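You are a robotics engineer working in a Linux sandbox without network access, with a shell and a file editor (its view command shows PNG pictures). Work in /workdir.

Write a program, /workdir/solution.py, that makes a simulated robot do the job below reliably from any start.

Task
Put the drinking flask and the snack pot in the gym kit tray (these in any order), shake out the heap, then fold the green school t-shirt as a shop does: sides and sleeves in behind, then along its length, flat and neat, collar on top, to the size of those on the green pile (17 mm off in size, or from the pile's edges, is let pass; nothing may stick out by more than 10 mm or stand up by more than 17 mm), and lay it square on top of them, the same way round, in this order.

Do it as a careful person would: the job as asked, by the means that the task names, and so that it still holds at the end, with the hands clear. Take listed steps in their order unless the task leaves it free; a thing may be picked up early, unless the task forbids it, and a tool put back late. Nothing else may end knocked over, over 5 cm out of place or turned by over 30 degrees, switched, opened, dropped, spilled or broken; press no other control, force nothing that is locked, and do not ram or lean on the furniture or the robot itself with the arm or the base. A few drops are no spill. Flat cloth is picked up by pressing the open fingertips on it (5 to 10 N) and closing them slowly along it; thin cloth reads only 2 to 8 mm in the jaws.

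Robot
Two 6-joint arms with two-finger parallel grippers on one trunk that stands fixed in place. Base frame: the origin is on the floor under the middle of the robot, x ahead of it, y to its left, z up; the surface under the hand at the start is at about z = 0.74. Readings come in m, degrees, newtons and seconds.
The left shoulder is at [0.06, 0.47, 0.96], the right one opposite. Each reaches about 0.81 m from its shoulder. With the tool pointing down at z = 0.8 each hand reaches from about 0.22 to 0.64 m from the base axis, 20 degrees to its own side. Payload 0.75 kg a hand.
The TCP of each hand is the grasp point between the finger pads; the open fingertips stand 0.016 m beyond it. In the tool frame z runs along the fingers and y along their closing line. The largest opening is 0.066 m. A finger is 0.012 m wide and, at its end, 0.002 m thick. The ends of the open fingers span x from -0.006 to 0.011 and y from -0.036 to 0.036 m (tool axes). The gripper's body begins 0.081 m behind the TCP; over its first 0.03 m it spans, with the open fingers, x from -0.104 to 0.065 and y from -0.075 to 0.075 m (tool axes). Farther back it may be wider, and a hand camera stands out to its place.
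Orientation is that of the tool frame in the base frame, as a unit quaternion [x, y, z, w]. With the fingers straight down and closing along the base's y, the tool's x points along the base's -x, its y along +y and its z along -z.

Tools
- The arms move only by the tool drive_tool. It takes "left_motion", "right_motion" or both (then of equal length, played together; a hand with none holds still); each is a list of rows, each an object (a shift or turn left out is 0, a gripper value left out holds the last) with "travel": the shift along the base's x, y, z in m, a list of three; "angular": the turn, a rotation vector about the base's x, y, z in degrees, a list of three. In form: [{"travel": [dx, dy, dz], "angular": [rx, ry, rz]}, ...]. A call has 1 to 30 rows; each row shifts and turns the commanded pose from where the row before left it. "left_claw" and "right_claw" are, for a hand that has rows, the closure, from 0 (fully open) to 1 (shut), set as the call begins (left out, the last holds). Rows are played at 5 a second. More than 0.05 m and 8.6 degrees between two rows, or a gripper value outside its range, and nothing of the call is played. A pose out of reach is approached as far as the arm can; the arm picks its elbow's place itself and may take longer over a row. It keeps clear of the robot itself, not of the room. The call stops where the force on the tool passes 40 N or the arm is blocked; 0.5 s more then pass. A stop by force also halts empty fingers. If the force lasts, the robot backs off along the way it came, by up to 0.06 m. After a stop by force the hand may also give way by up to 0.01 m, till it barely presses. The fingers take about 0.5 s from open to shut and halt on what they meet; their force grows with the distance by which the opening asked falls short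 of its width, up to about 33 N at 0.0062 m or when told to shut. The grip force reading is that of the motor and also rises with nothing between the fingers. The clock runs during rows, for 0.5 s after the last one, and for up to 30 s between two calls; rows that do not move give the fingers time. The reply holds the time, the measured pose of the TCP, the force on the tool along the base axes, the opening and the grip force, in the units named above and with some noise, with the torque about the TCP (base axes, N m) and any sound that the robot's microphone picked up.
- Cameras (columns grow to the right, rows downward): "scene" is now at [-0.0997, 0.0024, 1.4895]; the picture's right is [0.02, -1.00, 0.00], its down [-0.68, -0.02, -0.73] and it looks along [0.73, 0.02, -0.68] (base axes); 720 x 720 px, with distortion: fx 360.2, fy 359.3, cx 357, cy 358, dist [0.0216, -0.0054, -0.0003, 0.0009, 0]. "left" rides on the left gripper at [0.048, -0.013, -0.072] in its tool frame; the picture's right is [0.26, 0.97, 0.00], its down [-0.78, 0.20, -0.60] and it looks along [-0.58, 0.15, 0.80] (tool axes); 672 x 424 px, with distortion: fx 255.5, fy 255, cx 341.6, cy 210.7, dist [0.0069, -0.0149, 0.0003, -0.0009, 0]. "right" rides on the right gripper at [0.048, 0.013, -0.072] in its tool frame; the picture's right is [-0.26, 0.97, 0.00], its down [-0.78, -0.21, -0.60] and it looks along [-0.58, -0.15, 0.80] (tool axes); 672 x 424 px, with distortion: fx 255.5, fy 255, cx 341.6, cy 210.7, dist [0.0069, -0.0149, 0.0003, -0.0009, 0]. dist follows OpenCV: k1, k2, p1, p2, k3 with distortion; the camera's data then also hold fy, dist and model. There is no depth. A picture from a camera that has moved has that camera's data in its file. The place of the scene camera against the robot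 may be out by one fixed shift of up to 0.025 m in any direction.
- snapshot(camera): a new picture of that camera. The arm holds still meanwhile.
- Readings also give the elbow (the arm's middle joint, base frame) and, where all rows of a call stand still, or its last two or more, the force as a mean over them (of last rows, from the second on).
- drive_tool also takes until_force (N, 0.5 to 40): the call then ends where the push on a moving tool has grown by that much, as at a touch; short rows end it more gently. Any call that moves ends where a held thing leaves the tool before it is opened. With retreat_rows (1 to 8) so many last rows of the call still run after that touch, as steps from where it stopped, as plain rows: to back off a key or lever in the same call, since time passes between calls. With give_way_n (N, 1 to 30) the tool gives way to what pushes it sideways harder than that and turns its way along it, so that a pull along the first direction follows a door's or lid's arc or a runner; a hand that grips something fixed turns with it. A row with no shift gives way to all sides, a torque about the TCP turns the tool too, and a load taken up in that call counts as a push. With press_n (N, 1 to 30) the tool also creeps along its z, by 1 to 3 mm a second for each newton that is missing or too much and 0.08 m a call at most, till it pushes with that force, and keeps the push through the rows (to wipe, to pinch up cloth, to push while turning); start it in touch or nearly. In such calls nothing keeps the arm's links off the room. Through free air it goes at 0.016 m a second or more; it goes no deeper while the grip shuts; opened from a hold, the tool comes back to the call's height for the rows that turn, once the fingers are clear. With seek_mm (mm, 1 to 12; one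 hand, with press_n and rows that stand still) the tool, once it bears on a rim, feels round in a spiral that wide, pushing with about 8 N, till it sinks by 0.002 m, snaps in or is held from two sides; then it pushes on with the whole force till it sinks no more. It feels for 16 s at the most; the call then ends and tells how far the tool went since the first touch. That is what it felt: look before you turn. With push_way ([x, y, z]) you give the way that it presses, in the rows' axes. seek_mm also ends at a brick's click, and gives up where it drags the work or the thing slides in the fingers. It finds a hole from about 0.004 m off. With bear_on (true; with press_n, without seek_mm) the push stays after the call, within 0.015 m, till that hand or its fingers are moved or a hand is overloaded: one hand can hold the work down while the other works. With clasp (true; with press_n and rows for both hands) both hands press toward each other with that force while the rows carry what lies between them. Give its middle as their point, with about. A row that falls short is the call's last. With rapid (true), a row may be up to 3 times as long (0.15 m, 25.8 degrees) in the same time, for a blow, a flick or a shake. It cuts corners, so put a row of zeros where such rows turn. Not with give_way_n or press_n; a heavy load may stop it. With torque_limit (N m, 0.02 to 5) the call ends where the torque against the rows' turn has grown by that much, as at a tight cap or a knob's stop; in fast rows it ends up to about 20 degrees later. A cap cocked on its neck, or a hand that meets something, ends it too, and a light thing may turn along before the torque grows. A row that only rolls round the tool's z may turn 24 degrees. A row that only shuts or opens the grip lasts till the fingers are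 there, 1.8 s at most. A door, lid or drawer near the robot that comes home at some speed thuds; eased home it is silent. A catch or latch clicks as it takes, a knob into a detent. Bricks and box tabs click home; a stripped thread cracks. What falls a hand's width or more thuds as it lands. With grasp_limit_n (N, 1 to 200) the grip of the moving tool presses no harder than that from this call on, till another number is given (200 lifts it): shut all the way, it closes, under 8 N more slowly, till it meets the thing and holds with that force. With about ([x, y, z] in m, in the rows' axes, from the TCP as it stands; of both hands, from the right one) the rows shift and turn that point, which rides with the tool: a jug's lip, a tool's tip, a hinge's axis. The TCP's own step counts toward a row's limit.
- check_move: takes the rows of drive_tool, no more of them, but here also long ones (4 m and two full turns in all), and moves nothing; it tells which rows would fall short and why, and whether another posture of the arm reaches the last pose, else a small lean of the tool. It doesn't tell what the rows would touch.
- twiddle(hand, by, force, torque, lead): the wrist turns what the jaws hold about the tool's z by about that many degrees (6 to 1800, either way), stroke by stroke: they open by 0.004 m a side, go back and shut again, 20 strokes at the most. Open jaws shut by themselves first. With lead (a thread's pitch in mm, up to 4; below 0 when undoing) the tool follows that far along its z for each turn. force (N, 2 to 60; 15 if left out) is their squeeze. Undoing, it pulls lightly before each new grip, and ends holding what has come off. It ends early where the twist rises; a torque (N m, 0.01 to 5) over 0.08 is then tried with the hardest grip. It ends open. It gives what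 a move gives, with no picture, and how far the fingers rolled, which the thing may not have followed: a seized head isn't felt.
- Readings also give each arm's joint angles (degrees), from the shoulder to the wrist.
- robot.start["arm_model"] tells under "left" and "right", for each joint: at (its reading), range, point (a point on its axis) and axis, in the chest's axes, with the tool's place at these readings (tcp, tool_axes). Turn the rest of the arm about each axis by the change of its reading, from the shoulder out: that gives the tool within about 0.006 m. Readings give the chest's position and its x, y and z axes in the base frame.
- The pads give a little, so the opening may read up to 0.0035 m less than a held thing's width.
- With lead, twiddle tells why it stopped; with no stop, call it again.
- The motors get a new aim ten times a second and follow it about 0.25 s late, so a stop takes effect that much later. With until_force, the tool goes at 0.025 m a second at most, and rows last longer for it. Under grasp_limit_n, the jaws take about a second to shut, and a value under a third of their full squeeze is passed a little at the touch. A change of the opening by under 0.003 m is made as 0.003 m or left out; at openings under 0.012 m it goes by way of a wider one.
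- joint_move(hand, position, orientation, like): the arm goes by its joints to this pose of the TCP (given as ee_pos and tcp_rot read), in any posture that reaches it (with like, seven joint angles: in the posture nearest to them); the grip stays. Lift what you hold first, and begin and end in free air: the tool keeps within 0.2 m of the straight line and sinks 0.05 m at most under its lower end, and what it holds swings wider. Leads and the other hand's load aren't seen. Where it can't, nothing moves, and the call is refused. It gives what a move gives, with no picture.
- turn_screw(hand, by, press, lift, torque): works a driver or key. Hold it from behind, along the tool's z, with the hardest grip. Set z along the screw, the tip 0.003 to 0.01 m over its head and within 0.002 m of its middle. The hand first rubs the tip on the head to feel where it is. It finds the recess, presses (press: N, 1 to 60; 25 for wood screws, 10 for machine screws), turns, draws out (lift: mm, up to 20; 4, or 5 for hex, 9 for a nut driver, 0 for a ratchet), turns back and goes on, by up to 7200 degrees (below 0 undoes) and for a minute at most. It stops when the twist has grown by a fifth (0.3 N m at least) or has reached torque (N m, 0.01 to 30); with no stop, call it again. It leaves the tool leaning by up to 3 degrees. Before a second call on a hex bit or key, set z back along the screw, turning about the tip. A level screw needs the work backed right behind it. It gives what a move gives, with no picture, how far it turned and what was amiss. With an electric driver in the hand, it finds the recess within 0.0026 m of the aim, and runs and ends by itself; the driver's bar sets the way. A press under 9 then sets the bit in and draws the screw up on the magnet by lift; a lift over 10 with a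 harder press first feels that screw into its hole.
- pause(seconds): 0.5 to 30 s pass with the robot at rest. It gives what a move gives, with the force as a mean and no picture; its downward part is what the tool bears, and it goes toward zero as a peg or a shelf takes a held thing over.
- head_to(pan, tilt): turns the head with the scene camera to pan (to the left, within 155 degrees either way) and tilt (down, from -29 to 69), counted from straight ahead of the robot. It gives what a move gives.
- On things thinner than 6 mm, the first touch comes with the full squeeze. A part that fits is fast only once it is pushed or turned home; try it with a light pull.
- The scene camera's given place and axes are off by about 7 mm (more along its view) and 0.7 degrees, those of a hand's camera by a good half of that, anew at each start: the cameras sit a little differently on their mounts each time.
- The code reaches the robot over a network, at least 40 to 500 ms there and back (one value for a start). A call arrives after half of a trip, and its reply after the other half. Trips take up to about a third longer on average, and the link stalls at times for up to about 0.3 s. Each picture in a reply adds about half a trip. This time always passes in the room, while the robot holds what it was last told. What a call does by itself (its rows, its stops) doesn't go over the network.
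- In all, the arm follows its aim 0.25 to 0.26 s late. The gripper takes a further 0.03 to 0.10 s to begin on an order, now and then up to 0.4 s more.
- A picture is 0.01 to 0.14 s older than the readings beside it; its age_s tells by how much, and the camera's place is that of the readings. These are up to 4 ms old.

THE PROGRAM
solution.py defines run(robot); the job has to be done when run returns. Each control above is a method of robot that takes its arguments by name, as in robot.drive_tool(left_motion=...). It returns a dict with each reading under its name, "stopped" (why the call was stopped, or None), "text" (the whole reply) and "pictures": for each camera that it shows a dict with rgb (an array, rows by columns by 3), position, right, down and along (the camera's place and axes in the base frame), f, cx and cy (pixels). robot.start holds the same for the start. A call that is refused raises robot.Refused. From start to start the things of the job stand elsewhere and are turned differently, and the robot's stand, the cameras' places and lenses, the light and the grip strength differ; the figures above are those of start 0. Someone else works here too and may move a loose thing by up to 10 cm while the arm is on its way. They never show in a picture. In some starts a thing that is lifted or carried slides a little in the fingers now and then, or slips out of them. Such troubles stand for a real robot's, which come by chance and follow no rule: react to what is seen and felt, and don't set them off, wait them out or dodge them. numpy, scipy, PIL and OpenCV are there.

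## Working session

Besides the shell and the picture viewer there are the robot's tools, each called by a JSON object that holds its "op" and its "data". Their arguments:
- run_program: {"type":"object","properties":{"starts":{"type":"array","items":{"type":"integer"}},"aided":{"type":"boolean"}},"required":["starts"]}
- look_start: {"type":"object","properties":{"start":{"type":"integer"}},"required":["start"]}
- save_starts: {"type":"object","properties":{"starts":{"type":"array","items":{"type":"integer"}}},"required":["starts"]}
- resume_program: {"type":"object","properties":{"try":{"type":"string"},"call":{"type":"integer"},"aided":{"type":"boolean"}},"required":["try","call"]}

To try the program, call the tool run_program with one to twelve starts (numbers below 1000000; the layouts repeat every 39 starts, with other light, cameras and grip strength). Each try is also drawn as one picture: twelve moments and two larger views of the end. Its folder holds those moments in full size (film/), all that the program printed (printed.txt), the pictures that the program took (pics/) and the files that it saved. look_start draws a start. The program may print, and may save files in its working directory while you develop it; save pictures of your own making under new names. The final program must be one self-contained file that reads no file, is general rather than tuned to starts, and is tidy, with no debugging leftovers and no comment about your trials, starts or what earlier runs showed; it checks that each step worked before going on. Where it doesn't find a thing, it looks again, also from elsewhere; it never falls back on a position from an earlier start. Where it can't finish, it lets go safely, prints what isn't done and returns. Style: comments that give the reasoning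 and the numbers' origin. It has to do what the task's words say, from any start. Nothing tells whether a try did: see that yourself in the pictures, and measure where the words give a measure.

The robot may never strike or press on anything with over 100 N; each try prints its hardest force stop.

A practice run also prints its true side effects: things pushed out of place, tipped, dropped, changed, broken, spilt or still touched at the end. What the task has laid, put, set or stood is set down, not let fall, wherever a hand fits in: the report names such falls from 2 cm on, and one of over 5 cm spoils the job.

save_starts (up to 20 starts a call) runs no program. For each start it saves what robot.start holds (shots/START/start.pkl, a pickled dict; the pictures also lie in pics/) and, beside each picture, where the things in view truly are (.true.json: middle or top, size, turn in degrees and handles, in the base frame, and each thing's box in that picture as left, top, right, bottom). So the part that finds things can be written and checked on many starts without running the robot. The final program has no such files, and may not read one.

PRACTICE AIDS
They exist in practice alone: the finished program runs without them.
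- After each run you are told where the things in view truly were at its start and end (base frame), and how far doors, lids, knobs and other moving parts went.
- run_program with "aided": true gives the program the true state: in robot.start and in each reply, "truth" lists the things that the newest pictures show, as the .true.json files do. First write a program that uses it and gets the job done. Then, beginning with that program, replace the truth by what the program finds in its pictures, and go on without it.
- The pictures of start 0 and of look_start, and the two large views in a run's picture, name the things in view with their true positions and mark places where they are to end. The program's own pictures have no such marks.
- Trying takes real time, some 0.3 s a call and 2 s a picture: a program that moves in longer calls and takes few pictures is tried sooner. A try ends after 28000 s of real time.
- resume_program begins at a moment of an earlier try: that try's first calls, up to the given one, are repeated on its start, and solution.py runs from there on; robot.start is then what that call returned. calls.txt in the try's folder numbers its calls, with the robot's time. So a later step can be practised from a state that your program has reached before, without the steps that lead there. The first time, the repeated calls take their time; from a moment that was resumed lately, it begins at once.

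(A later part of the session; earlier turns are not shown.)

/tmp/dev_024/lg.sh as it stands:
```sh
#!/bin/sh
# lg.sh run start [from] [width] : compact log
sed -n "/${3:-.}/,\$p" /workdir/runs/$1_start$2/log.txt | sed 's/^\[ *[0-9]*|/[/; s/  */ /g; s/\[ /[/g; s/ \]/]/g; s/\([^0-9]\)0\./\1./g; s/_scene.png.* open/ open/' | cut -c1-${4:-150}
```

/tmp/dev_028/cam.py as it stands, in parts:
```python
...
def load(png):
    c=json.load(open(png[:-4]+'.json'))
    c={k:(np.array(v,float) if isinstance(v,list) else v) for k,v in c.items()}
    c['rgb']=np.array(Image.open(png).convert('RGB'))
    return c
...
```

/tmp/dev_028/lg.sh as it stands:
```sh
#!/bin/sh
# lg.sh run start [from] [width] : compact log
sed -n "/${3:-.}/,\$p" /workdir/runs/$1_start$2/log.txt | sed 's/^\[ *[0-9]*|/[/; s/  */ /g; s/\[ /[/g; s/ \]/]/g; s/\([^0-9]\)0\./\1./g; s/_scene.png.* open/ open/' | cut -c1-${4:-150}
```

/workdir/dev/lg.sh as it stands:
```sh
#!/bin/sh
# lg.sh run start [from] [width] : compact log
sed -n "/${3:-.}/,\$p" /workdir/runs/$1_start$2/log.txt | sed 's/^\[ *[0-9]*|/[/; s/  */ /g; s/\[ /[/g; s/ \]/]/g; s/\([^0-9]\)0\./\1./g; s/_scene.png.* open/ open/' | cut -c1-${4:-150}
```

```bash
cd /workdir/dev; cat cloth.py things.py stow.py camera.py
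```

```text
# ----------------------------------------------------------------------------------------------
# Seeing the shirt
# ----------------------------------------------------------------------------------------------
CELL = 0.002
PLAN = np.stack(np.meshgrid(np.arange(0.19, 0.93, CELL), np.arange(-0.46, 0.52, CELL), indexing="ij"), -1)


def from_plan(cells):
    return PLAN[0, 0] + np.asarray(cells, float) * CELL


def to_plan(points):
    return (np.asarray(points, float) - PLAN[0, 0]) / CELL


def resampled(ring, step):
    """Evenly spaced points round a closed outline."""
    ring = np.vstack([ring, ring[:1]])
    run = np.r_[0, np.cumsum(np.linalg.norm(np.diff(ring, axis=0), axis=1))]
    return np.stack([np.interp(np.arange(0, run[-1], step), run, part) for part in ring.T], -1)


# The flat shirt, measured in the head's picture: (up from the hem, to the left of the middle line).
# Hem corner, armpit, the sleeve's two corners, shoulder and the neck's point.
HALF = np.array([(0, 0.154), (0.24, 0.158), (0.232, 0.198), (0.322, 0.255), (0.376, 0.147), (0.42, 0.051)])
SHIRT_LONG = HALF[-1, 0]
EDGE = resampled(np.vstack([HALF, (0.40, 0), HALF[::-1] * (1, -1)]), 0.004)
# The corners that it is handled by, each with a point 3 cm in along the corner's bisector.
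CORNERS = {(name, side): np.array([tip, tip + 0.03 * way(inwards)]) * (1, side) for side in (1, -1)
           for name, tip, inwards in (("hem", HALF[0], -45), ("sleeve", HALF[3], -105))}


def printed(green, rgb):
    """The yellow sun and the white letters: holes in the green that hold far more red than it does."""
    cloth = green > 0.5
    red = rgb[..., 0].astype(float)
    return ndimage.binary_fill_holes(cloth) & ~cloth & (red > min(2 * np.median(np.r_[red[cloth], 0]) + 20, 235))


class Cloth:
    """The shirt as the head sees it, drawn from straight above as if it were `height` thick."""

    def __init__(self, view, balance, pile, height=0.005):
        ground = np.dstack([PLAN, np.full(PLAN.shape[:2], TABLE + height)])
        green = likeness(view, balance, *GREEN)
        if pile is not None:
            hull = cv2.convexHull(view.pixel(placed(box(PILE_LONG + 0.02, PILE_WIDE + 0.02, 0, PILE_TALL), pile))
                                  .astype(np.int32))
            cv2.fillConvexPoly(green, hull, 0)
        self.green = view.sample(green, ground)
        self.rgb = view.sample(view.rgb, ground)
        parts, count = ndimage.label(ndimage.binary_closing(self.green > 0.5, iterations=2))
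        sizes = np.bincount(parts.ravel(), minlength=2)[1:]
        self.mask = ndimage.binary_fill_holes(parts == 1 + np.argmax(sizes))
        self.area = self.mask.sum() * CELL ** 2
        if self.area < 0.008:
            raise Trouble("the shirt is not to be seen")
        self.points = PLAN[self.mask]
        self.outside = (ndimage.distance_transform_edt(~self.mask) - ndimage.distance_transform_edt(self.mask)) * CELL
        self.middle = self.points.mean(0)
        self.print = PLAN[printed(self.green, self.rgb) & self.mask]
        outline = max(cv2.findContours(self.mask.astype(np.uint8), cv2.RETR_EXTERNAL, cv2.CHAIN_APPROX_NONE)[0], key=len)
        self.outline = resampled(ndimage.gaussian_filter1d(from_plan(outline[:, 0, ::-1]), 1.5, axis=0, mode="wrap"), CELL)

    def inwards(self, point, radius=0.04):
        """From a point of the outline into the cloth."""
        return unit(self.points[np.linalg.norm(self.points - point, axis=1) < radius].mean(0) - point)

    def corners(self, radius=0.04):
        """The outline's points where the cloth fills under 140 degrees of a circle round them."""
        disc = cv2.getStructuringElement(cv2.MORPH_ELLIPSE, (2 * round(radius / CELL) + 1,) * 2).astype(np.float32)
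        filled = cv2.filter2D(self.mask.astype(np.float32), -1, disc / disc.sum())
        angles = 360 * ndimage.map_coordinates(filled, to_plan(self.outline).T, order=1)
        sharpest = (angles == ndimage.minimum_filter1d(angles, 31, mode="wrap")) & (angles < 140)
        return self.outline[sharpest], angles[sharpest]

    def tips(self, point):
        """The outline's points that lie farther from `point` than their neighbours, farthest first."""
        far = np.linalg.norm(self.outline - point, axis=1)
        peaks = np.flatnonzero(far == ndimage.maximum_filter1d(far, 41, mode="wrap"))
        return self.outline[peaks[np.argsort(-far[peaks])]]

    def corner_near(self, tip, inner):
        """The outline's corner that is expected at `tip`, pointing away from `inner`; or None."""
        near = self.outline[np.linalg.norm(self.outline - tip, axis=1) < 0.035]
        return near[np.argmax(near @ (tip - inner))] if len(near) else None

    def pose_from_grips(self, left, right):
        """Laid down from two grips, the shirt lies doubled along the line between them. The pair of
        points on its edge that best explains the outline tells which part lies where. Returns
        the pose of the part that reaches farthest towards the robot, and the mean misfit."""
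        span, across = np.linalg.norm(left - right), unit(left - right)
        bins = np.arange(0.07, span - 0.04, 0.01)

        def free_edge(points, start, line):
            edge = np.zeros(len(bins) + 1)
            np.maximum.at(edge, np.digitize((points - start) @ line, bins), np.abs(beside(points, start, line)))
            return edge[1:-1]

        def misfit(pair):
            line = unit(pair[0] - pair[1])
            gaps = free_edge(EDGE, pair.mean(0) - line * span / 2, line) - seen
            # The crease may have rolled by some 2 cm either way.
            return np.minimum(np.abs(gaps - np.clip(np.median(gaps), -0.02, 0.03)), 0.03).mean()

        seen = free_edge(self.points, right, across)
        grips = np.array([point + unit((0.22, 0) - point) * 0.018 for point in EDGE[::2]])
        pairs = [np.array([first, second]) for first in grips[grips[:, 1] >= 0] for second in grips
                 if -0.025 < np.linalg.norm(first - second) - min(span, 0.48) < 0.05]
        pair = min(pairs, key=misfit)
        error, depths = misfit(pair), beside(EDGE, pair[1], unit(pair[0] - pair[1]))
        if depths.max() > -depths.min():
            pair = pair * (1, -1)
        yaw = bearing(across) - bearing(pair[0] - pair[1])
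        pose = np.r_[(left + right) / 2 - turned(pair.mean(0), yaw), yaw]
        return self.fit(pose, EDGE[beside(on_shirt(pose, EDGE), right, across) < -0.06]), error

    def gaps(self, points):
        """How far these points lie outside the cloth."""
        return ndimage.map_coordinates(self.outside, to_plan(points).T, order=1, mode="nearest")

    def fit(self, pose, edge=EDGE):
        """The pose near this one that lays these points of the flat shirt's edge on the outline."""
        for scale in (0.02, 0.005):
            pose = pose + optimize.least_squares(lambda step: self.gaps(on_shirt(pose + step, edge)), np.zeros(3),
                                                 loss="cauchy", f_scale=scale, x_scale=(0.01, 0.01, 3)).x
        return pose

    def nearest(self, point):
        return self.outline[np.argmin(np.linalg.norm(self.outline - point, axis=1))]

    def sides(self, pose, stations):
        """How far the cloth reaches to the right and left of the pose's line, at each station along it."""
        along, aside = in_shirt(pose, self.points).T
        bands = [aside[np.abs(along - station) < 0.012] for station in stations]
        return np.array([(band.min(), band.max()) if len(band) else (0, 0) for band in bands]) + (-CELL / 2, CELL / 2)

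    def oblong(self, yaw):
        """The shirt with its sides folded in, its collar roughly towards `yaw`: the pose of the middle of
        its straight end, its length, and its widths from that end to the collar."""
        pose = np.r_[self.middle, yaw]
        for _ in range(3):
            along, aside = in_shirt(pose, self.points).T
            # A corner that stands up seems to lie farther off, so the middle one of five ends counts.
            first = np.median([np.min(along[np.abs(aside - band) < 0.01], initial=along.mean())
                               for band in np.linspace(-0.06, 0.06, 5)]) - CELL / 2
            last = np.percentile(along, 99.9)
            stations = np.linspace(first + 0.04, last - 0.04, 7)
            sides = self.sides(pose, stations)
            slope, aside = np.polyfit(stations - first, sides.mean(1), 1)
            pose = np.r_[on_shirt(pose, (first, aside)), pose[2] + math.degrees(slope)]
        return pose, last - first, sides[:, 1] - sides[:, 0]


def beside(points, start, line):
    """How far the points lie to the right of this line."""
    return (points - start) @ (line[1], -line[0])


def on_shirt(pose, points):
    """Where points of the flat shirt lie; its pose is the middle of the hem and the collar's bearing."""
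    return pose[:2] + np.asarray(points) @ np.array([way(pose[2]), way(pose[2] + 90)])


def in_shirt(pose, points):
    return (np.asarray(points)[..., :2] - pose[:2]) @ np.array([way(pose[2]), way(pose[2] + 90)]).T


def from_other_end(pose, length):
    return np.r_[on_shirt(pose, (length, 0)), wrap(pose[2] + 180)]


def see_shirt(bench, height=0.005):
    return Cloth(bench.look(), bench.balance, bench.pile, height)


# ----------------------------------------------------------------------------------------------
# Finding the solid things
# ----------------------------------------------------------------------------------------------
TABLE_X, TABLE_Y = (0.215, 0.90), (-0.45, 0.52)      # the part of the table top that the head sees
BOARD = 0.006                                           # the board that all but the heap stand on
POT_LONG, POT_WIDE, POT_TALL = 0.064, 0.050, 0.033
FLASK_WIDE, FLASK_TALL, FLASK_BLUE = 0.043, 0.103, 0.068   # blue up to its white cap
TRAY_LONG, TRAY_WIDE, TRAY_TALL, TRAY_FLOOR = 0.150, 0.130, 0.030, 0.004
PILE_LONG, PILE_WIDE, PILE_TALL = 0.214, 0.176, 0.042


def ramp(values, low, high):
    return np.clip((values - low) / (high - low), 0, 1)


def colours(view, balance):
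    """Hue (degrees), saturation and brightness, after the table's grey has been made neutral."""
    rgb = cv2.GaussianBlur(view.rgb.astype(np.float32), (0, 0), 0.6) * np.float32(balance.mean() / balance)
    return np.moveaxis(cv2.cvtColor(rgb + 3, cv2.COLOR_RGB2HSV), -1, 0)


def table_grey(view):
    """The median colour of the pale, bare table."""
    x, y = np.meshgrid(np.linspace(0.25, 0.85, 40), np.linspace(-0.12, 0.48, 40))
    rgb = view.sample(view.rgb, np.stack([x, y, np.full_like(x, TABLE)], -1)).reshape(-1, 3).astype(float)
    bare = rgb.min(1) > np.maximum(0.7 * rgb.max(1), 50)
    return np.median(rgb[bare] if bare.any() else rgb, axis=0)


def likeness(view, balance, hues, least_saturation, least_chroma):
    """From 0 to 1, how well each pixel fits this colour."""
    hue, saturation, brightness = colours(view, balance)
    hue = hue - 10 * ramp(brightness, 220, 255)     # overexposed, the warm colours turn yellower
    off = np.abs(wrap(hue - sum(hues) / 2)) - (hues[1] - hues[0]) / 2
    return (ramp(-off, -4, 4) * ramp(saturation, least_saturation - 0.08, least_saturation + 0.08)
            * ramp(saturation * brightness, least_chroma * 0.8, least_chroma * 1.2)).astype(np.float32)


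# Hues, least saturation and least chroma, each about halfway between the thing and the board.
BLUE, ORANGE, YELLOW = ((198, 250), 0.42, 15), ((-5, 25), 0.25, 66), ((28, 70), 0.25, 70)
GREEN = ((105, 186), 0.25, 3)       # overexposed, it turns cyan


def box(long, wide, low, high, radius=0.0):
    return np.array([[*(np.sign(way(angle)) * (long / 2 - radius, wide / 2 - radius) + way(angle) * radius), z]
                     for angle in range(15, 360, 30) for z in (low, high)])


def placed(shape, pose):
    """The points of a shape at the pose (x, y, yaw in degrees), standing on the board."""
    return Rotation.from_euler("z", pose[2], degrees=True).apply(shape) + at(pose, BOARD)


ROUND = np.array([way(angle) * FLASK_WIDE / 2 for angle in range(0, 360, 20)])
SHAPES = {
    "pot": (ORANGE, box(POT_LONG, POT_WIDE, POT_TALL - 0.006, POT_TALL)),
    "flask": (BLUE, np.array([[*rim, z] for rim in ROUND for z in (0, FLASK_BLUE)])),
    "lying flask": (BLUE, np.array([[x, rim[0], rim[1] + FLASK_WIDE / 2] for rim in ROUND
                                    for x in (-FLASK_BLUE / 2, FLASK_BLUE / 2)])),
    "tray": (YELLOW, box(TRAY_LONG, TRAY_WIDE, 0, TRAY_TALL, 0.015)),
    "pile": (GREEN, np.array([[x, y * side, z] for side in (1, -1) for z in (0.012, PILE_TALL - 0.002)
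                              for x, y in ((0.102, 0.05), (0.085, 0.088), (-0.092, 0.084), (-0.105, 0.04))])),
}


def outline_fit(view, like, shape, pose, margin):
    """The colour's step across the shape's outline, `margin` pixels to either side, from 0 to 1."""
    hull = cv2.convexHull(view.pixel(placed(shape, pose)).astype(np.float32))[:, 0].astype(float)
    edges = np.roll(hull, -1, 0) - hull
    lengths = np.linalg.norm(edges, axis=1) + 1e-9
    normals = np.c_[edges[:, 1], -edges[:, 0]] / lengths[:, None]
    spots = hull[:, None] + edges[:, None] * ((np.arange(16) + 0.5) / 16)[:, None]
    offsets = np.array([-1, -0.5, 0.5, 1])
    points = spots + normals[:, None] * offsets[:, None, None, None] * margin
    seen = ndimage.map_coordinates(like, [points[..., 1], points[..., 0]], order=1).mean(2)
    return -np.sign(offsets) @ seen @ lengths / lengths.sum() / 2


def locate(view, balance, name, near, within):
    """The best pose (x, y, yaw) of the named thing around `near`, and how well it fits."""
    colour, shape = SHAPES[name]
    like = likeness(view, balance, *colour)
    cell = 0.004
    x, y = np.meshgrid(np.arange(*TABLE_X, cell), np.arange(*TABLE_Y, cell), indexing="ij")
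    plan = view.sample(like, np.stack([x, y, np.full_like(x, TABLE + BOARD + shape[:, 2].mean())], -1))
    # Patches of the thing's size that are full of its colour, with little of it around.
    size = max(int(np.ptp(shape[:, 1]) / cell), 3)
    fill = ndimage.uniform_filter(plan, size) - 0.5 * ndimage.uniform_filter(plan, 2 * size)
    fill[np.hypot(x - near[0], y - near[1]) > within] = -1
    peaks = np.argwhere(fill == ndimage.maximum_filter(fill, size // 2))
    spots = [(x[i, j], y[i, j]) for i, j in sorted(peaks, key=lambda peak: -fill[tuple(peak)])[:3]]
    per_metre = view.focal[0] / np.linalg.norm(at(spots[0], 0) - view.place)
    yaws = (0,) if name == "flask" else range(-75, 91, 15)
    poses = [np.array([spot[0] + ahead, spot[1], yaw])
             for spot in spots for yaw in yaws for ahead in (-0.012, 0, 0.012)]
    for margin in (0.012, 0.004):
        def misfit(pose):
            return -outline_fit(view, like, shape, pose, margin * per_metre)
        fits = [optimize.minimize(misfit, pose, method="Nelder-Mead", options={
            "initial_simplex": np.vstack([pose, pose + np.diag([margin / 2, margin / 2, 4])]),
            "xatol": 0.05, "fatol": 3e-4, "maxfev": 120}) for pose in sorted(poses, key=misfit)[:4]]
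        poses = [fit.x for fit in fits]
    best = min(fits, key=lambda fit: fit.fun)
    return np.array([*best.x[:2], wrap(best.x[2], 180)]), -best.fun


# ----------------------------------------------------------------------------------------------
# The flask and the pot go in the tray
# ----------------------------------------------------------------------------------------------
# For each thing: its width in the jaws, the height of the grip, the height of its colour's top, how
# far it can slide down in the fingers and still be held, and its place in the tray (ahead, left). So staggered, the two leave room for the open fingers and
# neither hides the other from the head. The flask is held above its middle, where it hangs upright
# even if it turns between the pads.
STOWED = {"pot": (POT_WIDE, 0.024, POT_TALL, 0.022, (-0.024, -0.008)),
          "flask": (FLASK_WIDE, 0.071, FLASK_BLUE, 0.048, (0.036, 0.024))}
STOW_LEAN = 22          # lifts the far side of the gripper's body over the flask
OVER_ALL = 0.15         # fingertips this high clear the flask and hide nothing below from the head
RISING_LAG = 0.017      # a rising arm comes to rest about this much below its command
GLIMPSED = 0.15         # least outline fit of a thing that is tipped or half hidden


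def turned(offset, yaw):
    return offset[0] * way(yaw) + offset[1] * way(yaw + 90)


def in_tray(pose, tray):
    ahead, left = turned(pose[:2] - tray[:2], -tray[2])
    return abs(ahead) < TRAY_LONG / 2 and abs(left) < TRAY_WIDE / 2


def stow(bench, hand="right"):
    """Ends only when both are seen in the tray, with the hand away."""
    for attempt in range(8):
        bench.park()
        view = bench.look()
        tray = bench.find("tray", view)
        poses = {name: bench.find(name, view, least=GLIMPSED) for name in STOWED}
        left_out = [name for name in STOWED if not in_tray(poses[name], tray)]
        if not left_out:
            return
        for name in left_out:
            taken = take(bench, hand, name, poses[name])
            if taken:
                set_down(bench, hand, name, *taken)
            back = bench.tip(hand) - bench.turn(hand).apply(UP) * 0.08
            bench.go({hand: [(back, None), (at(back, OVER_ALL + RISING_LAG), None)]}, claw=None if taken else 0)
            if not taken:
                break
    raise Trouble("the flask and the pot are not both in the tray")


def take(bench, hand, name, pose):
    """Grips the thing and returns its pose and the tray's, or None. Both are looked for once more
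    from above the thing, as someone may have moved them."""
    width, grip_height, top, _, _ = STOWED[name]
    for attempt in range(4):
        yaw = outwards(hand, pose) if name == "flask" else pose[2]
        turn = within_reach(hand, at(pose, 0.06), tool(yaw, STOW_LEAN))
        if turn is None:
            raise Trouble(f"the {name} is out of reach")
        along, across = turn.apply(UP), turn.apply((0, 1, 0))
        tip = at(pose, BOARD + grip_height) + along * TCP_TO_TIP
        above = tip + along * (TABLE + OVER_ALL - tip[2]) / along[2]
        bench.go({hand: [(above, turn)]}, claw=0)
        view = bench.look()
        before, pose, tray = pose, bench.find(name, view, least=GLIMPSED), bench.find("tray", view)
        if (np.linalg.norm(pose[:2] - before[:2]) < 0.012 and np.allclose(bench.aim[hand][0], above)
                and (name == "flask" or abs(wrap(pose[2] - yaw, 180)) < 10)):
            break
    else:
        return None
    tip[:2] += pose[:2] - before[:2]
    # The fingers pass the thing by 8 mm a side, so the hand's camera lines them up from just above it.
    close = tip + along * (TABLE + BOARD + top + 0.018 - tip[2]) / along[2]
    if bench.move({hand: [(close - bench.lag(hand) * (1, 1, 0), None)]}, speed=0.15):
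        return None
    seen = bench.see_from_hand(hand, SHAPES[name][0], at(pose, BOARD + top - (0.02 if name == "flask" else 0)))
    if seen is None:
        return None
    tip += across * ((seen - tip) @ across)
    aside = across * ((tip - bench.tip(hand)) @ across)
    stop = bench.move({hand: [(bench.aim[hand][0] + aside, None), (tip - bench.lag(hand) * (1, 1, 0), None)]}, speed=0.08)
    off = bench.tip(hand) - tip
    if stop or off[2] > 0.012 or abs(off @ across) > 0.008:       # a finger has landed on it
        return None
    bench.grip([hand], 0, rows=6)
    return (pose, tray) if abs(bench.opening(hand) - width) < 0.007 else None


def set_down(bench, hand, name, pose, tray):
    """Carries the held thing over the wall, high enough even if it slides, and stands it in its place."""
    width, _, top, slide, place = STOWED[name]
    gripped, turn, lift = bench.tip(hand), bench.aim[hand][1], TRAY_TALL + slide + 0.005
    if bench.move({hand: [(gripped + UP * (lift + RISING_LAG), None)]}, speed=0.12):
        return
    high = gripped[2] + lift - bench.lag(hand)[2]
    for attempt in range(3):
        if name == "pot":
            turn = Rotation.from_euler("z", tray[2] - yaw_of(turn), degrees=True) * turn
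        spot = tray[:2] + turned(place, tray[2]) + gripped[:2] - pose[:2]
        if bench.move({hand: [(np.r_[bench.aim[hand][0][:2], high], None), (np.r_[spot, high], turn)]}, speed=0.12):
            return
        # The hand hides much of the tray now, so only a clear sight of it elsewhere counts.
        seen, fit = locate(bench.look(), bench.balance, "tray", tray, 0.13)
        if fit < FOUND or np.linalg.norm(seen[:2] - tray[:2]) < 0.012:
            break
        tray = seen
    # How low it hangs is not known, so it goes down by feel from where it could first touch.
    low = np.r_[spot, gripped[2] + TRAY_FLOOR + slide] - bench.lag(hand) * (1, 1, 0)
    if bench.move({hand: [(np.r_[low[:2], bench.aim[hand][0][2]], None), (low, None)]}, speed=0.08):
        return
    for attempt in range(5):
        before = bench.tip(hand)[2]
        bench.press([hand], 3, rows=8)
        if before - bench.tip(hand)[2] < 0.004 or bench.tip(hand)[2] < gripped[2] + TRAY_FLOOR + 0.002:
            break
    bench.grip([hand], width + 0.013)


# ----------------------------------------------------------------------------------------------
# The cameras
# ----------------------------------------------------------------------------------------------
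class View:
    """A picture with its camera. `fix` corrects the camera's place (m) and its aim (rad)."""

    def __init__(self, picture, fix=(0.0,) * 6):
        self.picture = picture
        self.rgb = picture["rgb"]
        self.place = np.array(picture["position"], float) + fix[:3]
        given = Rotation.from_matrix(np.array([picture[key] for key in ("right", "down", "along")]).T)
        self.axes = (Rotation.from_rotvec(fix[3:]) * given).as_matrix()
        self.focal = np.array([picture["f"], picture.get("fy", picture["f"])])
        self.centre = np.array([picture["cx"], picture["cy"]])
        self.dist = np.array(picture.get("dist", np.zeros(5)), float)

    def pixel(self, points):
        local = (np.asarray(points, float) - self.place) @ self.axes
        depth = np.maximum(local[..., 2], 1e-3)
        x, y = local[..., 0] / depth, local[..., 1] / depth
        k1, k2, p1, p2, k3 = self.dist
        square = np.minimum(x * x + y * y, 3.0)     # the lens model holds inside the picture only
        radial = 1 + square * (k1 + square * (k2 + square * k3))
        return np.stack([x * radial + 2 * p1 * x * y + p2 * (square + 2 * x * x),
                         y * radial + 2 * p2 * x * y + p1 * (square + 2 * y * y)], -1) * self.focal + self.centre

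    def ray(self, pixels):
        flat = ((np.asarray(pixels, float) - self.centre) / self.focal).reshape(-1, 1, 2)
        flat = cv2.undistortPoints(flat, np.eye(3), self.dist).reshape(-1, 2)
        return (np.c_[flat, np.ones(len(flat))] @ self.axes.T).reshape(*np.shape(pixels)[:-1], 3)

    def on_plane(self, pixels, height):
        """x and y of what these pixels show, if it is so high above the table."""
        rays = self.ray(pixels)
        return self.place[:2] + rays[..., :2] * (TABLE + height - self.place[2]) / rays[..., 2:]

    def sample(self, image, points):
        pixels = self.pixel(points).astype(np.float32)
        return cv2.remap(image, pixels[..., 0], pixels[..., 1], cv2.INTER_LINEAR)


def finger_fit(view, tip, turn, opening, side, shifts):
    """How well one open finger, a dark wedge against the table, fits at each shift in the picture."""
    def darkness(along, beyond):
        along, beyond = np.broadcast_arrays(np.atleast_1d(along), beyond)
        points = tip + turn.apply(np.c_[np.full(along.size, FINGER_EDGE), side * (opening / 2 + beyond), along])
        spots = view.pixel(points)[None] + shifts[:, None]
        return ndimage.map_coordinates(dark, [spots[..., 1], spots[..., 0]], order=1).mean(1)

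    grey = cv2.cvtColor(view.rgb, cv2.COLOR_RGB2GRAY).astype(np.float32)
    column, row = np.round(view.pixel(tip)).astype(int)
    bright = np.percentile(grey[max(row - 30, 0):row + 30, max(column - 40, 0):column + 40], 70)
    dark = np.clip((0.85 - grey / bright) / 0.65, 0, 1)
    back = np.linspace(0.002, 0.022, 6)
    beside = darkness(-back[:4], -0.006) + darkness(-back[:3], 0.010 + 0.6 * back[:3])
    return darkness(-back, 0.001 + 0.2 * back) - beside / 3 - darkness(0.005, np.array([-0.002, 0.001, 0.004])) / 2


FINGER_EDGE = 0.006     # tool x of the finger's edge that faces the head: half its width


def square(reach, step):
    steps = np.arange(-reach, reach + step / 2, step)
    return np.stack(np.meshgrid(steps, steps), -1).reshape(-1, 2)


def see_fingertips(shots):
    """For each shot (hand, view, tip, turn, opening) that shows both fingers: the hand, the point
    between their ends and its pixel. All are off by about the same shift, that of the camera."""
    shifts = square(30, 1.0)                        # 25 mm, 7 mm and 0.7 degrees, with room to spare
    fits = [ndimage.maximum_filter(finger_fit(*shot[1:], side, shifts).reshape(61, 61), 5)
            for shot in shots for side in (1, -1)]
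    shifts = shifts[np.argmax(ndimage.gaussian_filter(sum(fits), 1))] + square(5, 0.25)
    found = []
    for hand, view, tip, turn, opening in shots:
        fits = np.array([finger_fit(view, tip, turn, opening, side, shifts) for side in (1, -1)])
        if fits.max(1).min() > 0.35:
            point = tip + turn.apply((FINGER_EDGE, 0, 0))
            found.append((hand, point, view.pixel(point) + shifts[fits.argmax(1)].mean(0)))
    return found


def fit_camera(picture, sightings):
    """The correction of the head camera, and of each arm's readings, that puts the fingertips where
    they were seen. Also gives by how many pixels each sighting is missed."""
    hands, points, pixels = (np.array(part) for part in zip(*sightings))
    likely = np.array([0.016] * 3 + [math.radians(0.7)] * 3 + [0.004] * 4)

    def misses(fix):
        offsets = np.where((hands == "left")[:, None], [*fix[6:8], 0], [*fix[8:], 0])
        return View(picture, fix[:6]).pixel(points + offsets) - pixels

    fix = optimize.least_squares(lambda fix: np.r_[misses(fix).ravel(), fix / likely * 0.7], np.zeros(10),
                                 x_scale=likely, loss="soft_l1", f_scale=1.5).x
    return fix[:6], {"left": np.r_[fix[6:8], 0], "right": np.r_[fix[8:], 0]}, np.linalg.norm(misses(fix), axis=1)
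```

```bash
cd /workdir; nproc; ls runs | tail -15; cat /tmp/t/zs.py; cat /tmp/t/tv.py; dev/lg.sh 028 46 | tail -42 | cut -c1-260
```

```text
2
024_start44
024_start46
027_start44
027_start46
028_start43
028_start46
029_start46
030_start46
031_start46
032_start46
033_start46
034_start46
035_start46
036_start46
037_start46
"""zs.py RUN START from [cols]: zoomed scene pictures of the end game"""
import sys,re; sys.path.insert(0,'/workdir/dev')
from off import *
d=rundir(sys.argv[1],sys.argv[2]); ims=[];L=[]
for f in re.findall(r'pic (\d+_\w+.png)',open(d+'/log.txt').read()):
    if int(f[:3])<int(sys.argv[3]): continue
    im=Image.open(d+'/pics/'+f)
    ims.append((im.crop((275,325,545,505)) if 'scene' in f else im.rotate(180).crop((200,110,500,310))).resize((660,440),Image.LANCZOS)); L.append(f[:5])
mont(ims,int(sys.argv[4]) if len(sys.argv)>4 else 3,'/tmp/o.png',L)
"""tv.py RUN START n1,n2,.. [cols] [x0 x1 y0 y1 px h] : top views with truth marks"""
import sys; sys.path.insert(0,'/workdir/dev')
from off import *
ns=load('motion','camera')
d=rundir(sys.argv[1],sys.argv[2]); fix=cal(d)[0]; P=pickle.load(open(d+'/pics.pkl','rb'))
S=[p for p in P if 'scene' in p['file']]
a=[float(x) for x in sys.argv[5:]] or [.19,.72,-.3,.34,.0012,.005]
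ims=[];L=[]
for n in sys.argv[3].split(','):
    p=S[int(n)] if n[0]=='-' else [p for p in S if int(p['file'][:3])==int(n)][0]
    v=ns['View'](picture(f"{d}/pics/{p['file']}"),fix)
    im,dr,to=plan(ns,v,x=a[:2],y=a[2:4],px=a[4],h=a[5])
    for t in p['truth'] or []:
        if t['name']=='green school t-shirt':
            for k,c in enumerate(t['own_corners']+[t['neck']]):
                u,w=to(c); dr.ellipse((u-2,w-2,u+2,w+2),outline=(255,255,255)); dr.text((u+4,w),'HHSSN'[k]+'%d'%round((c[2]-.74)*1000),fill=(255,255,255))
            L.append('%s top %.3f open %.2f'%(p['file'][:3],t['top_z'],t['lies_open'])); break
    else: L.append(p['file'][:3])
    ims.append(im)
mont(ims,int(sys.argv[4]) if len(sys.argv)>4 else 2,'/tmp/p.png',L)
STRIP [.622 . 178.847] .407 [.184 .192 .194 .19 .188 .188 .186]
[179.2] pinch L [.607 .073 .767] e=[-1 1 -3] l=30 F=[3 -1 4] w=40.1 R [.602 -.072 .772] e=[-3 -1 2] l=28 F=[1 1 4] w=40.1
[180.4] pinch L [.607 .072 .748] e=[-2 1 -3] l=30 F=[-16 10 6] w=40.1 R [.601 -.072 .751] e=[-6 -2 5] l=28 F=[-10 -7 6] w=40.1
[182.0] press L [.609 .071 .748] e=[0 0 -4] l=30 F=[-11 7 9] w=40.1 R [.603 -.071 .751] e=[-4 0 5] l=29 F=[-11 -8 9] w=40.1
[183.8] grip L [.608 .068 .747] e=[0 -3 5] l=31 F=[-5 3 8] w=3.4 R [.604 -.069 .751] e=[-3 2 6] l=29 F=[-4 -3 7] w=3.4
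[186.4] fold_length L [.499 .071 .862] e=[2 -1 -17] l=32 F=[13 -9 -4] w=3.4 R [.493 -.065 .864] e=[-2 1 -15] l=32 F=[13 9 -4] w=3.1
 pic 129 open .36 top .881
[189.1] fold_length L [.336 .077 .768] e=[3 2 6] l=25 F=[3 -3 4] w=3.1 R [.329 -.065 .766] e=[0 -3 4] l=25 F=[-1 -2 4] w=3.1
 pic 131 open .3 top .792
[190.5] grip L [.334 .078 .765] e=[2 3 4] l=25 F=[0 1 4] w=16.3 R [.328 -.066 .763] e=[-2 -3 2] l=25 F=[2 0 2] w=16.0
[193.5] wipe_off L [.341 .191 .867] e=[1 1 -3] l=13 F=[8 -8 -3] w=16.3 R [.334 -.191 .865] e=[-6 -1 -5] l=14 F=[8 7 -2] w=16.0
 pic 134 open .3 top .795
PACKET [.223 .014 -1.503] .249 [.201 .203 .202 .196 .192 .184 .187]
[196.1] pinch L [.297 .087 .782] e=[2 1 4] l=10 F=[1 -1 4] w=59.8 R [.288 -.06 .782] e=[-3 -2 4] l=11 F=[1 1 4] w=59.5
[197.3] pinch L [.295 .086 .757] e=[3 2 5] l=10 F=[1 -2 4] w=59.8 R [.288 -.06 .755] e=[-5 -3 2] l=11 F=[0 0 3] w=59.5
[198.9] press L [.295 .086 .745] e=[3 2 -6] l=10 F=[0 2 17] w=60.2 R [.288 -.06 .746] e=[-5 -2 -7] l=11 F=[-3 -6 15] w=60.5
[199.8] grip L [.296 .089 .743] e=[0 0 0] l=10 F=[0 -3 0] w=4.8 R [.291 -.065 .743] e=[0 0 0] l=11 F=[3 5 1] w=5.8 stopped in row 2 (right hand): the 
 pic 139_left.png
 pic 140_right.png
 pic 141 open .3 top .794
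[203.7] lay_on_pile L [.366 .089 .999] e=[0 1 -14] l=48 F=[1 -2 -7] w=4.4 R [.359 -.065 1.] e=[-2 1 -12] l=48 F=[1 4 -6] w=5.4
 pic 143 open .1 top 1.039
 locate pile [.37 -.285 -.048] q=.62 err [-8. 11.]
EASE .0 [58] pile [.37 -.285 -.049] half .077
[206.9] lay_on_pile L [.256 -.206 1.004] e=[0 2 -8] l=53 F=[-5 16 -3] w=4.4 R [.258 -.361 1.019] e=[2 1 6] l=55 F=[6 0 0] w=5.4
 pic 145 open .11 top 1.06
[209.8] lay_on_pile L [.379 -.205 .894] e=[1 3 -6] l=56 F=[-9 18 2] w=4.4 R [.374 -.362 .904] e=[-3 1 4] l=58 F=[-7 1 2] w=5.1
 pic 147 open .21 top .945
[212.1] lay_on_pile L [.424 -.202 .813] e=[0 6 -9] l=56 F=[-11 19 5] w=4.4 R [.418 -.362 .825] e=[-5 0 3] l=58 F=[-6 0 3] w=5.1
 pic 149 open .29 top .845
 pic 150_left.png
 pic 151_right.png
[213.6] grip L [.426 -.203 .813] e=[2 6 -7] l=56 F=[-11 20 4] w=28.6
[215.4] lay_on_pile L [.401 -.158 .87] e=[1 6 -22] l=52 F=[11 -17 -4] w=28.6
 pic 154 open .29 top .845
[216.3] lay_on_pile R [.419 -.362 .825] e=[-4 0 3] l=58 F=[-5 1 3] w=5.1
[217.5] grip R [.42 -.362 .824] e=[-3 0 4] l=58 F=[-5 0 3] w=27.9
[219.2] lay_on_pile R [.422 -.412 .886] e=[-2 1 -6] l=58 F=[0 1 -6] w=27.9
 pic 158 open .31 top .825
[221.9] lay_on_pile L [.381 -.017 .846] e=[1 3 -14] l=33 F=[10 -10 -6] w=66.0 R [.333 -.551 .964] e=[3 -1 4] l=1 F=[9 -3 0] w=66.0
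 pic 160 open .31 top .825
 pic 161_left.png
```

```bash
cd /workdir; ls runs/028_start46 runs/028_start46/pics | head -60; tail -40 runs/028_start46/calls.txt | cut -c1-150; cat runs/028_start46/printed.txt | tail
```

```text
runs/028_start46:
cal.pkl
calls.txt
film
film.png
log.txt
pics
pics.pkl
pile.pkl
printed.txt
solution.py
states.pkl

runs/028_start46/pics:
000_left.json
000_left.png
000_right.json
000_right.png
000_scene.json
000_scene.png
003_scene.json
003_scene.png
005_scene.json
005_scene.png
006_right.json
006_right.png
008_scene.json
008_scene.png
010_scene.json
010_scene.png
012_right.json
012_right.png
018_scene.json
018_scene.png
026_scene.json
026_scene.png
028_right.json
028_right.png
034_scene.json
034_scene.png
042_scene.json
042_scene.png
043_scene.json
043_scene.png
044_scene.json
044_scene.png
055_scene.json
055_scene.png
067_scene.json
067_scene.png
078_scene.json
078_scene.png
088_scene.json
088_scene.png
093_scene.json
093_scene.png
105_scene.json
105_scene.png
112_scene.json
112_scene.png
101 176.6 s drive_tool
102 176.6 s snapshot
103 179.2 s drive_tool
104 180.4 s drive_tool
105 182.0 s drive_tool
106 183.8 s drive_tool
107 186.4 s drive_tool
108 186.5 s snapshot
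109 189.1 s drive_tool
110 189.1 s snapshot
111 190.5 s drive_tool
112 193.5 s drive_tool
113 193.6 s snapshot
114 196.1 s drive_tool
115 197.3 s drive_tool
116 198.9 s drive_tool
117 199.8 s drive_tool
118 199.8 s snapshot
119 200.0 s snapshot
120 200.1 s snapshot
121 203.7 s drive_tool
122 203.8 s snapshot
123 206.9 s drive_tool
124 207.0 s snapshot
125 209.8 s drive_tool
126 209.9 s snapshot
127 212.1 s drive_tool
128 212.1 s snapshot
129 212.3 s snapshot
130 212.4 s snapshot
131 213.6 s drive_tool
132 215.4 s drive_tool
133 215.4 s snapshot
134 216.3 s drive_tool
135 217.5 s drive_tool
136 219.2 s drive_tool
137 219.3 s snapshot
138 221.9 s drive_tool
139 222.0 s snapshot
140 222.1 s snapshot
done
```

```bash
cd /workdir; python3 /tmp/t/zs.py 028 46 128 3; python3 - <<'E'
import pickle,json
P=pickle.load(open('/workdir/runs/028_start46/pics.pkl','rb'))
for t in P[-2]['truth']: print(t)
E
```

```text
{'name': 'drinking flask', 'centre': [0.649, -0.321, 0.801], 'size': [0.044, 0.044, 0.103], 'yaw': -91.0, 'tilt': 0, 'foot_top_z': [0.75, 0.853]}
{'name': 'gym tray', 'top': [0.614, -0.348, 0.75], 'size': [0.124, 0.144], 'yaw': -91.0}
{'name': 'snack pot', 'centre': [0.596, -0.353, 0.766], 'size': [0.05, 0.064, 0.033], 'yaw': -88.0, 'tilt': 0, 'foot_top_z': [0.75, 0.783]}
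{'name': 'green school t-shirt', 'centre': [0.352, -0.289, 0.8], 'corners': [[0.256, -0.386, 0.801], [0.43, -0.416, 0.797], [0.454, -0.189, 0.795], [0.255, -0.198, 0.799]], 'top_z': 0.825, 'own_corners': [[0.427, -0.205, 0.798], [0.438, -0.396, 0.797], [0.356, -0.277, 0.797], [0.344, -0.293, 0.792]], 'lies_open': 0.31, 'neck': [0.461, -0.288, 0.789]}
{'name': 'folded green t-shirt', 'centre': [0.378, -0.296, 0.777], 'size': [0.189, 0.229, 0.021], 'yaw': -90.0, 'tilt': 0, 'foot_top_z': [0.767, 0.788]}
{'name': 'folded green t-shirt', 'centre': [0.388, -0.293, 0.756], 'size': [0.189, 0.229, 0.021], 'yaw': -93.0, 'tilt': 0, 'foot_top_z': [0.744, 0.768]}
{'name': 'pile board', 'centre': [0.478, -0.293, 0.743], 'size': [0.25, 0.44, 0.006], 'yaw': -91.0, 'tilt': 0, 'foot_top_z': [0.74, 0.746]}
{'name': 'gym kit tray', 'centre': [0.614, -0.348, 0.761], 'size': [0.13, 0.15, 0.03], 'yaw': -91.0, 'tilt': 0, 'foot_top_z': [0.746, 0.776]}
```

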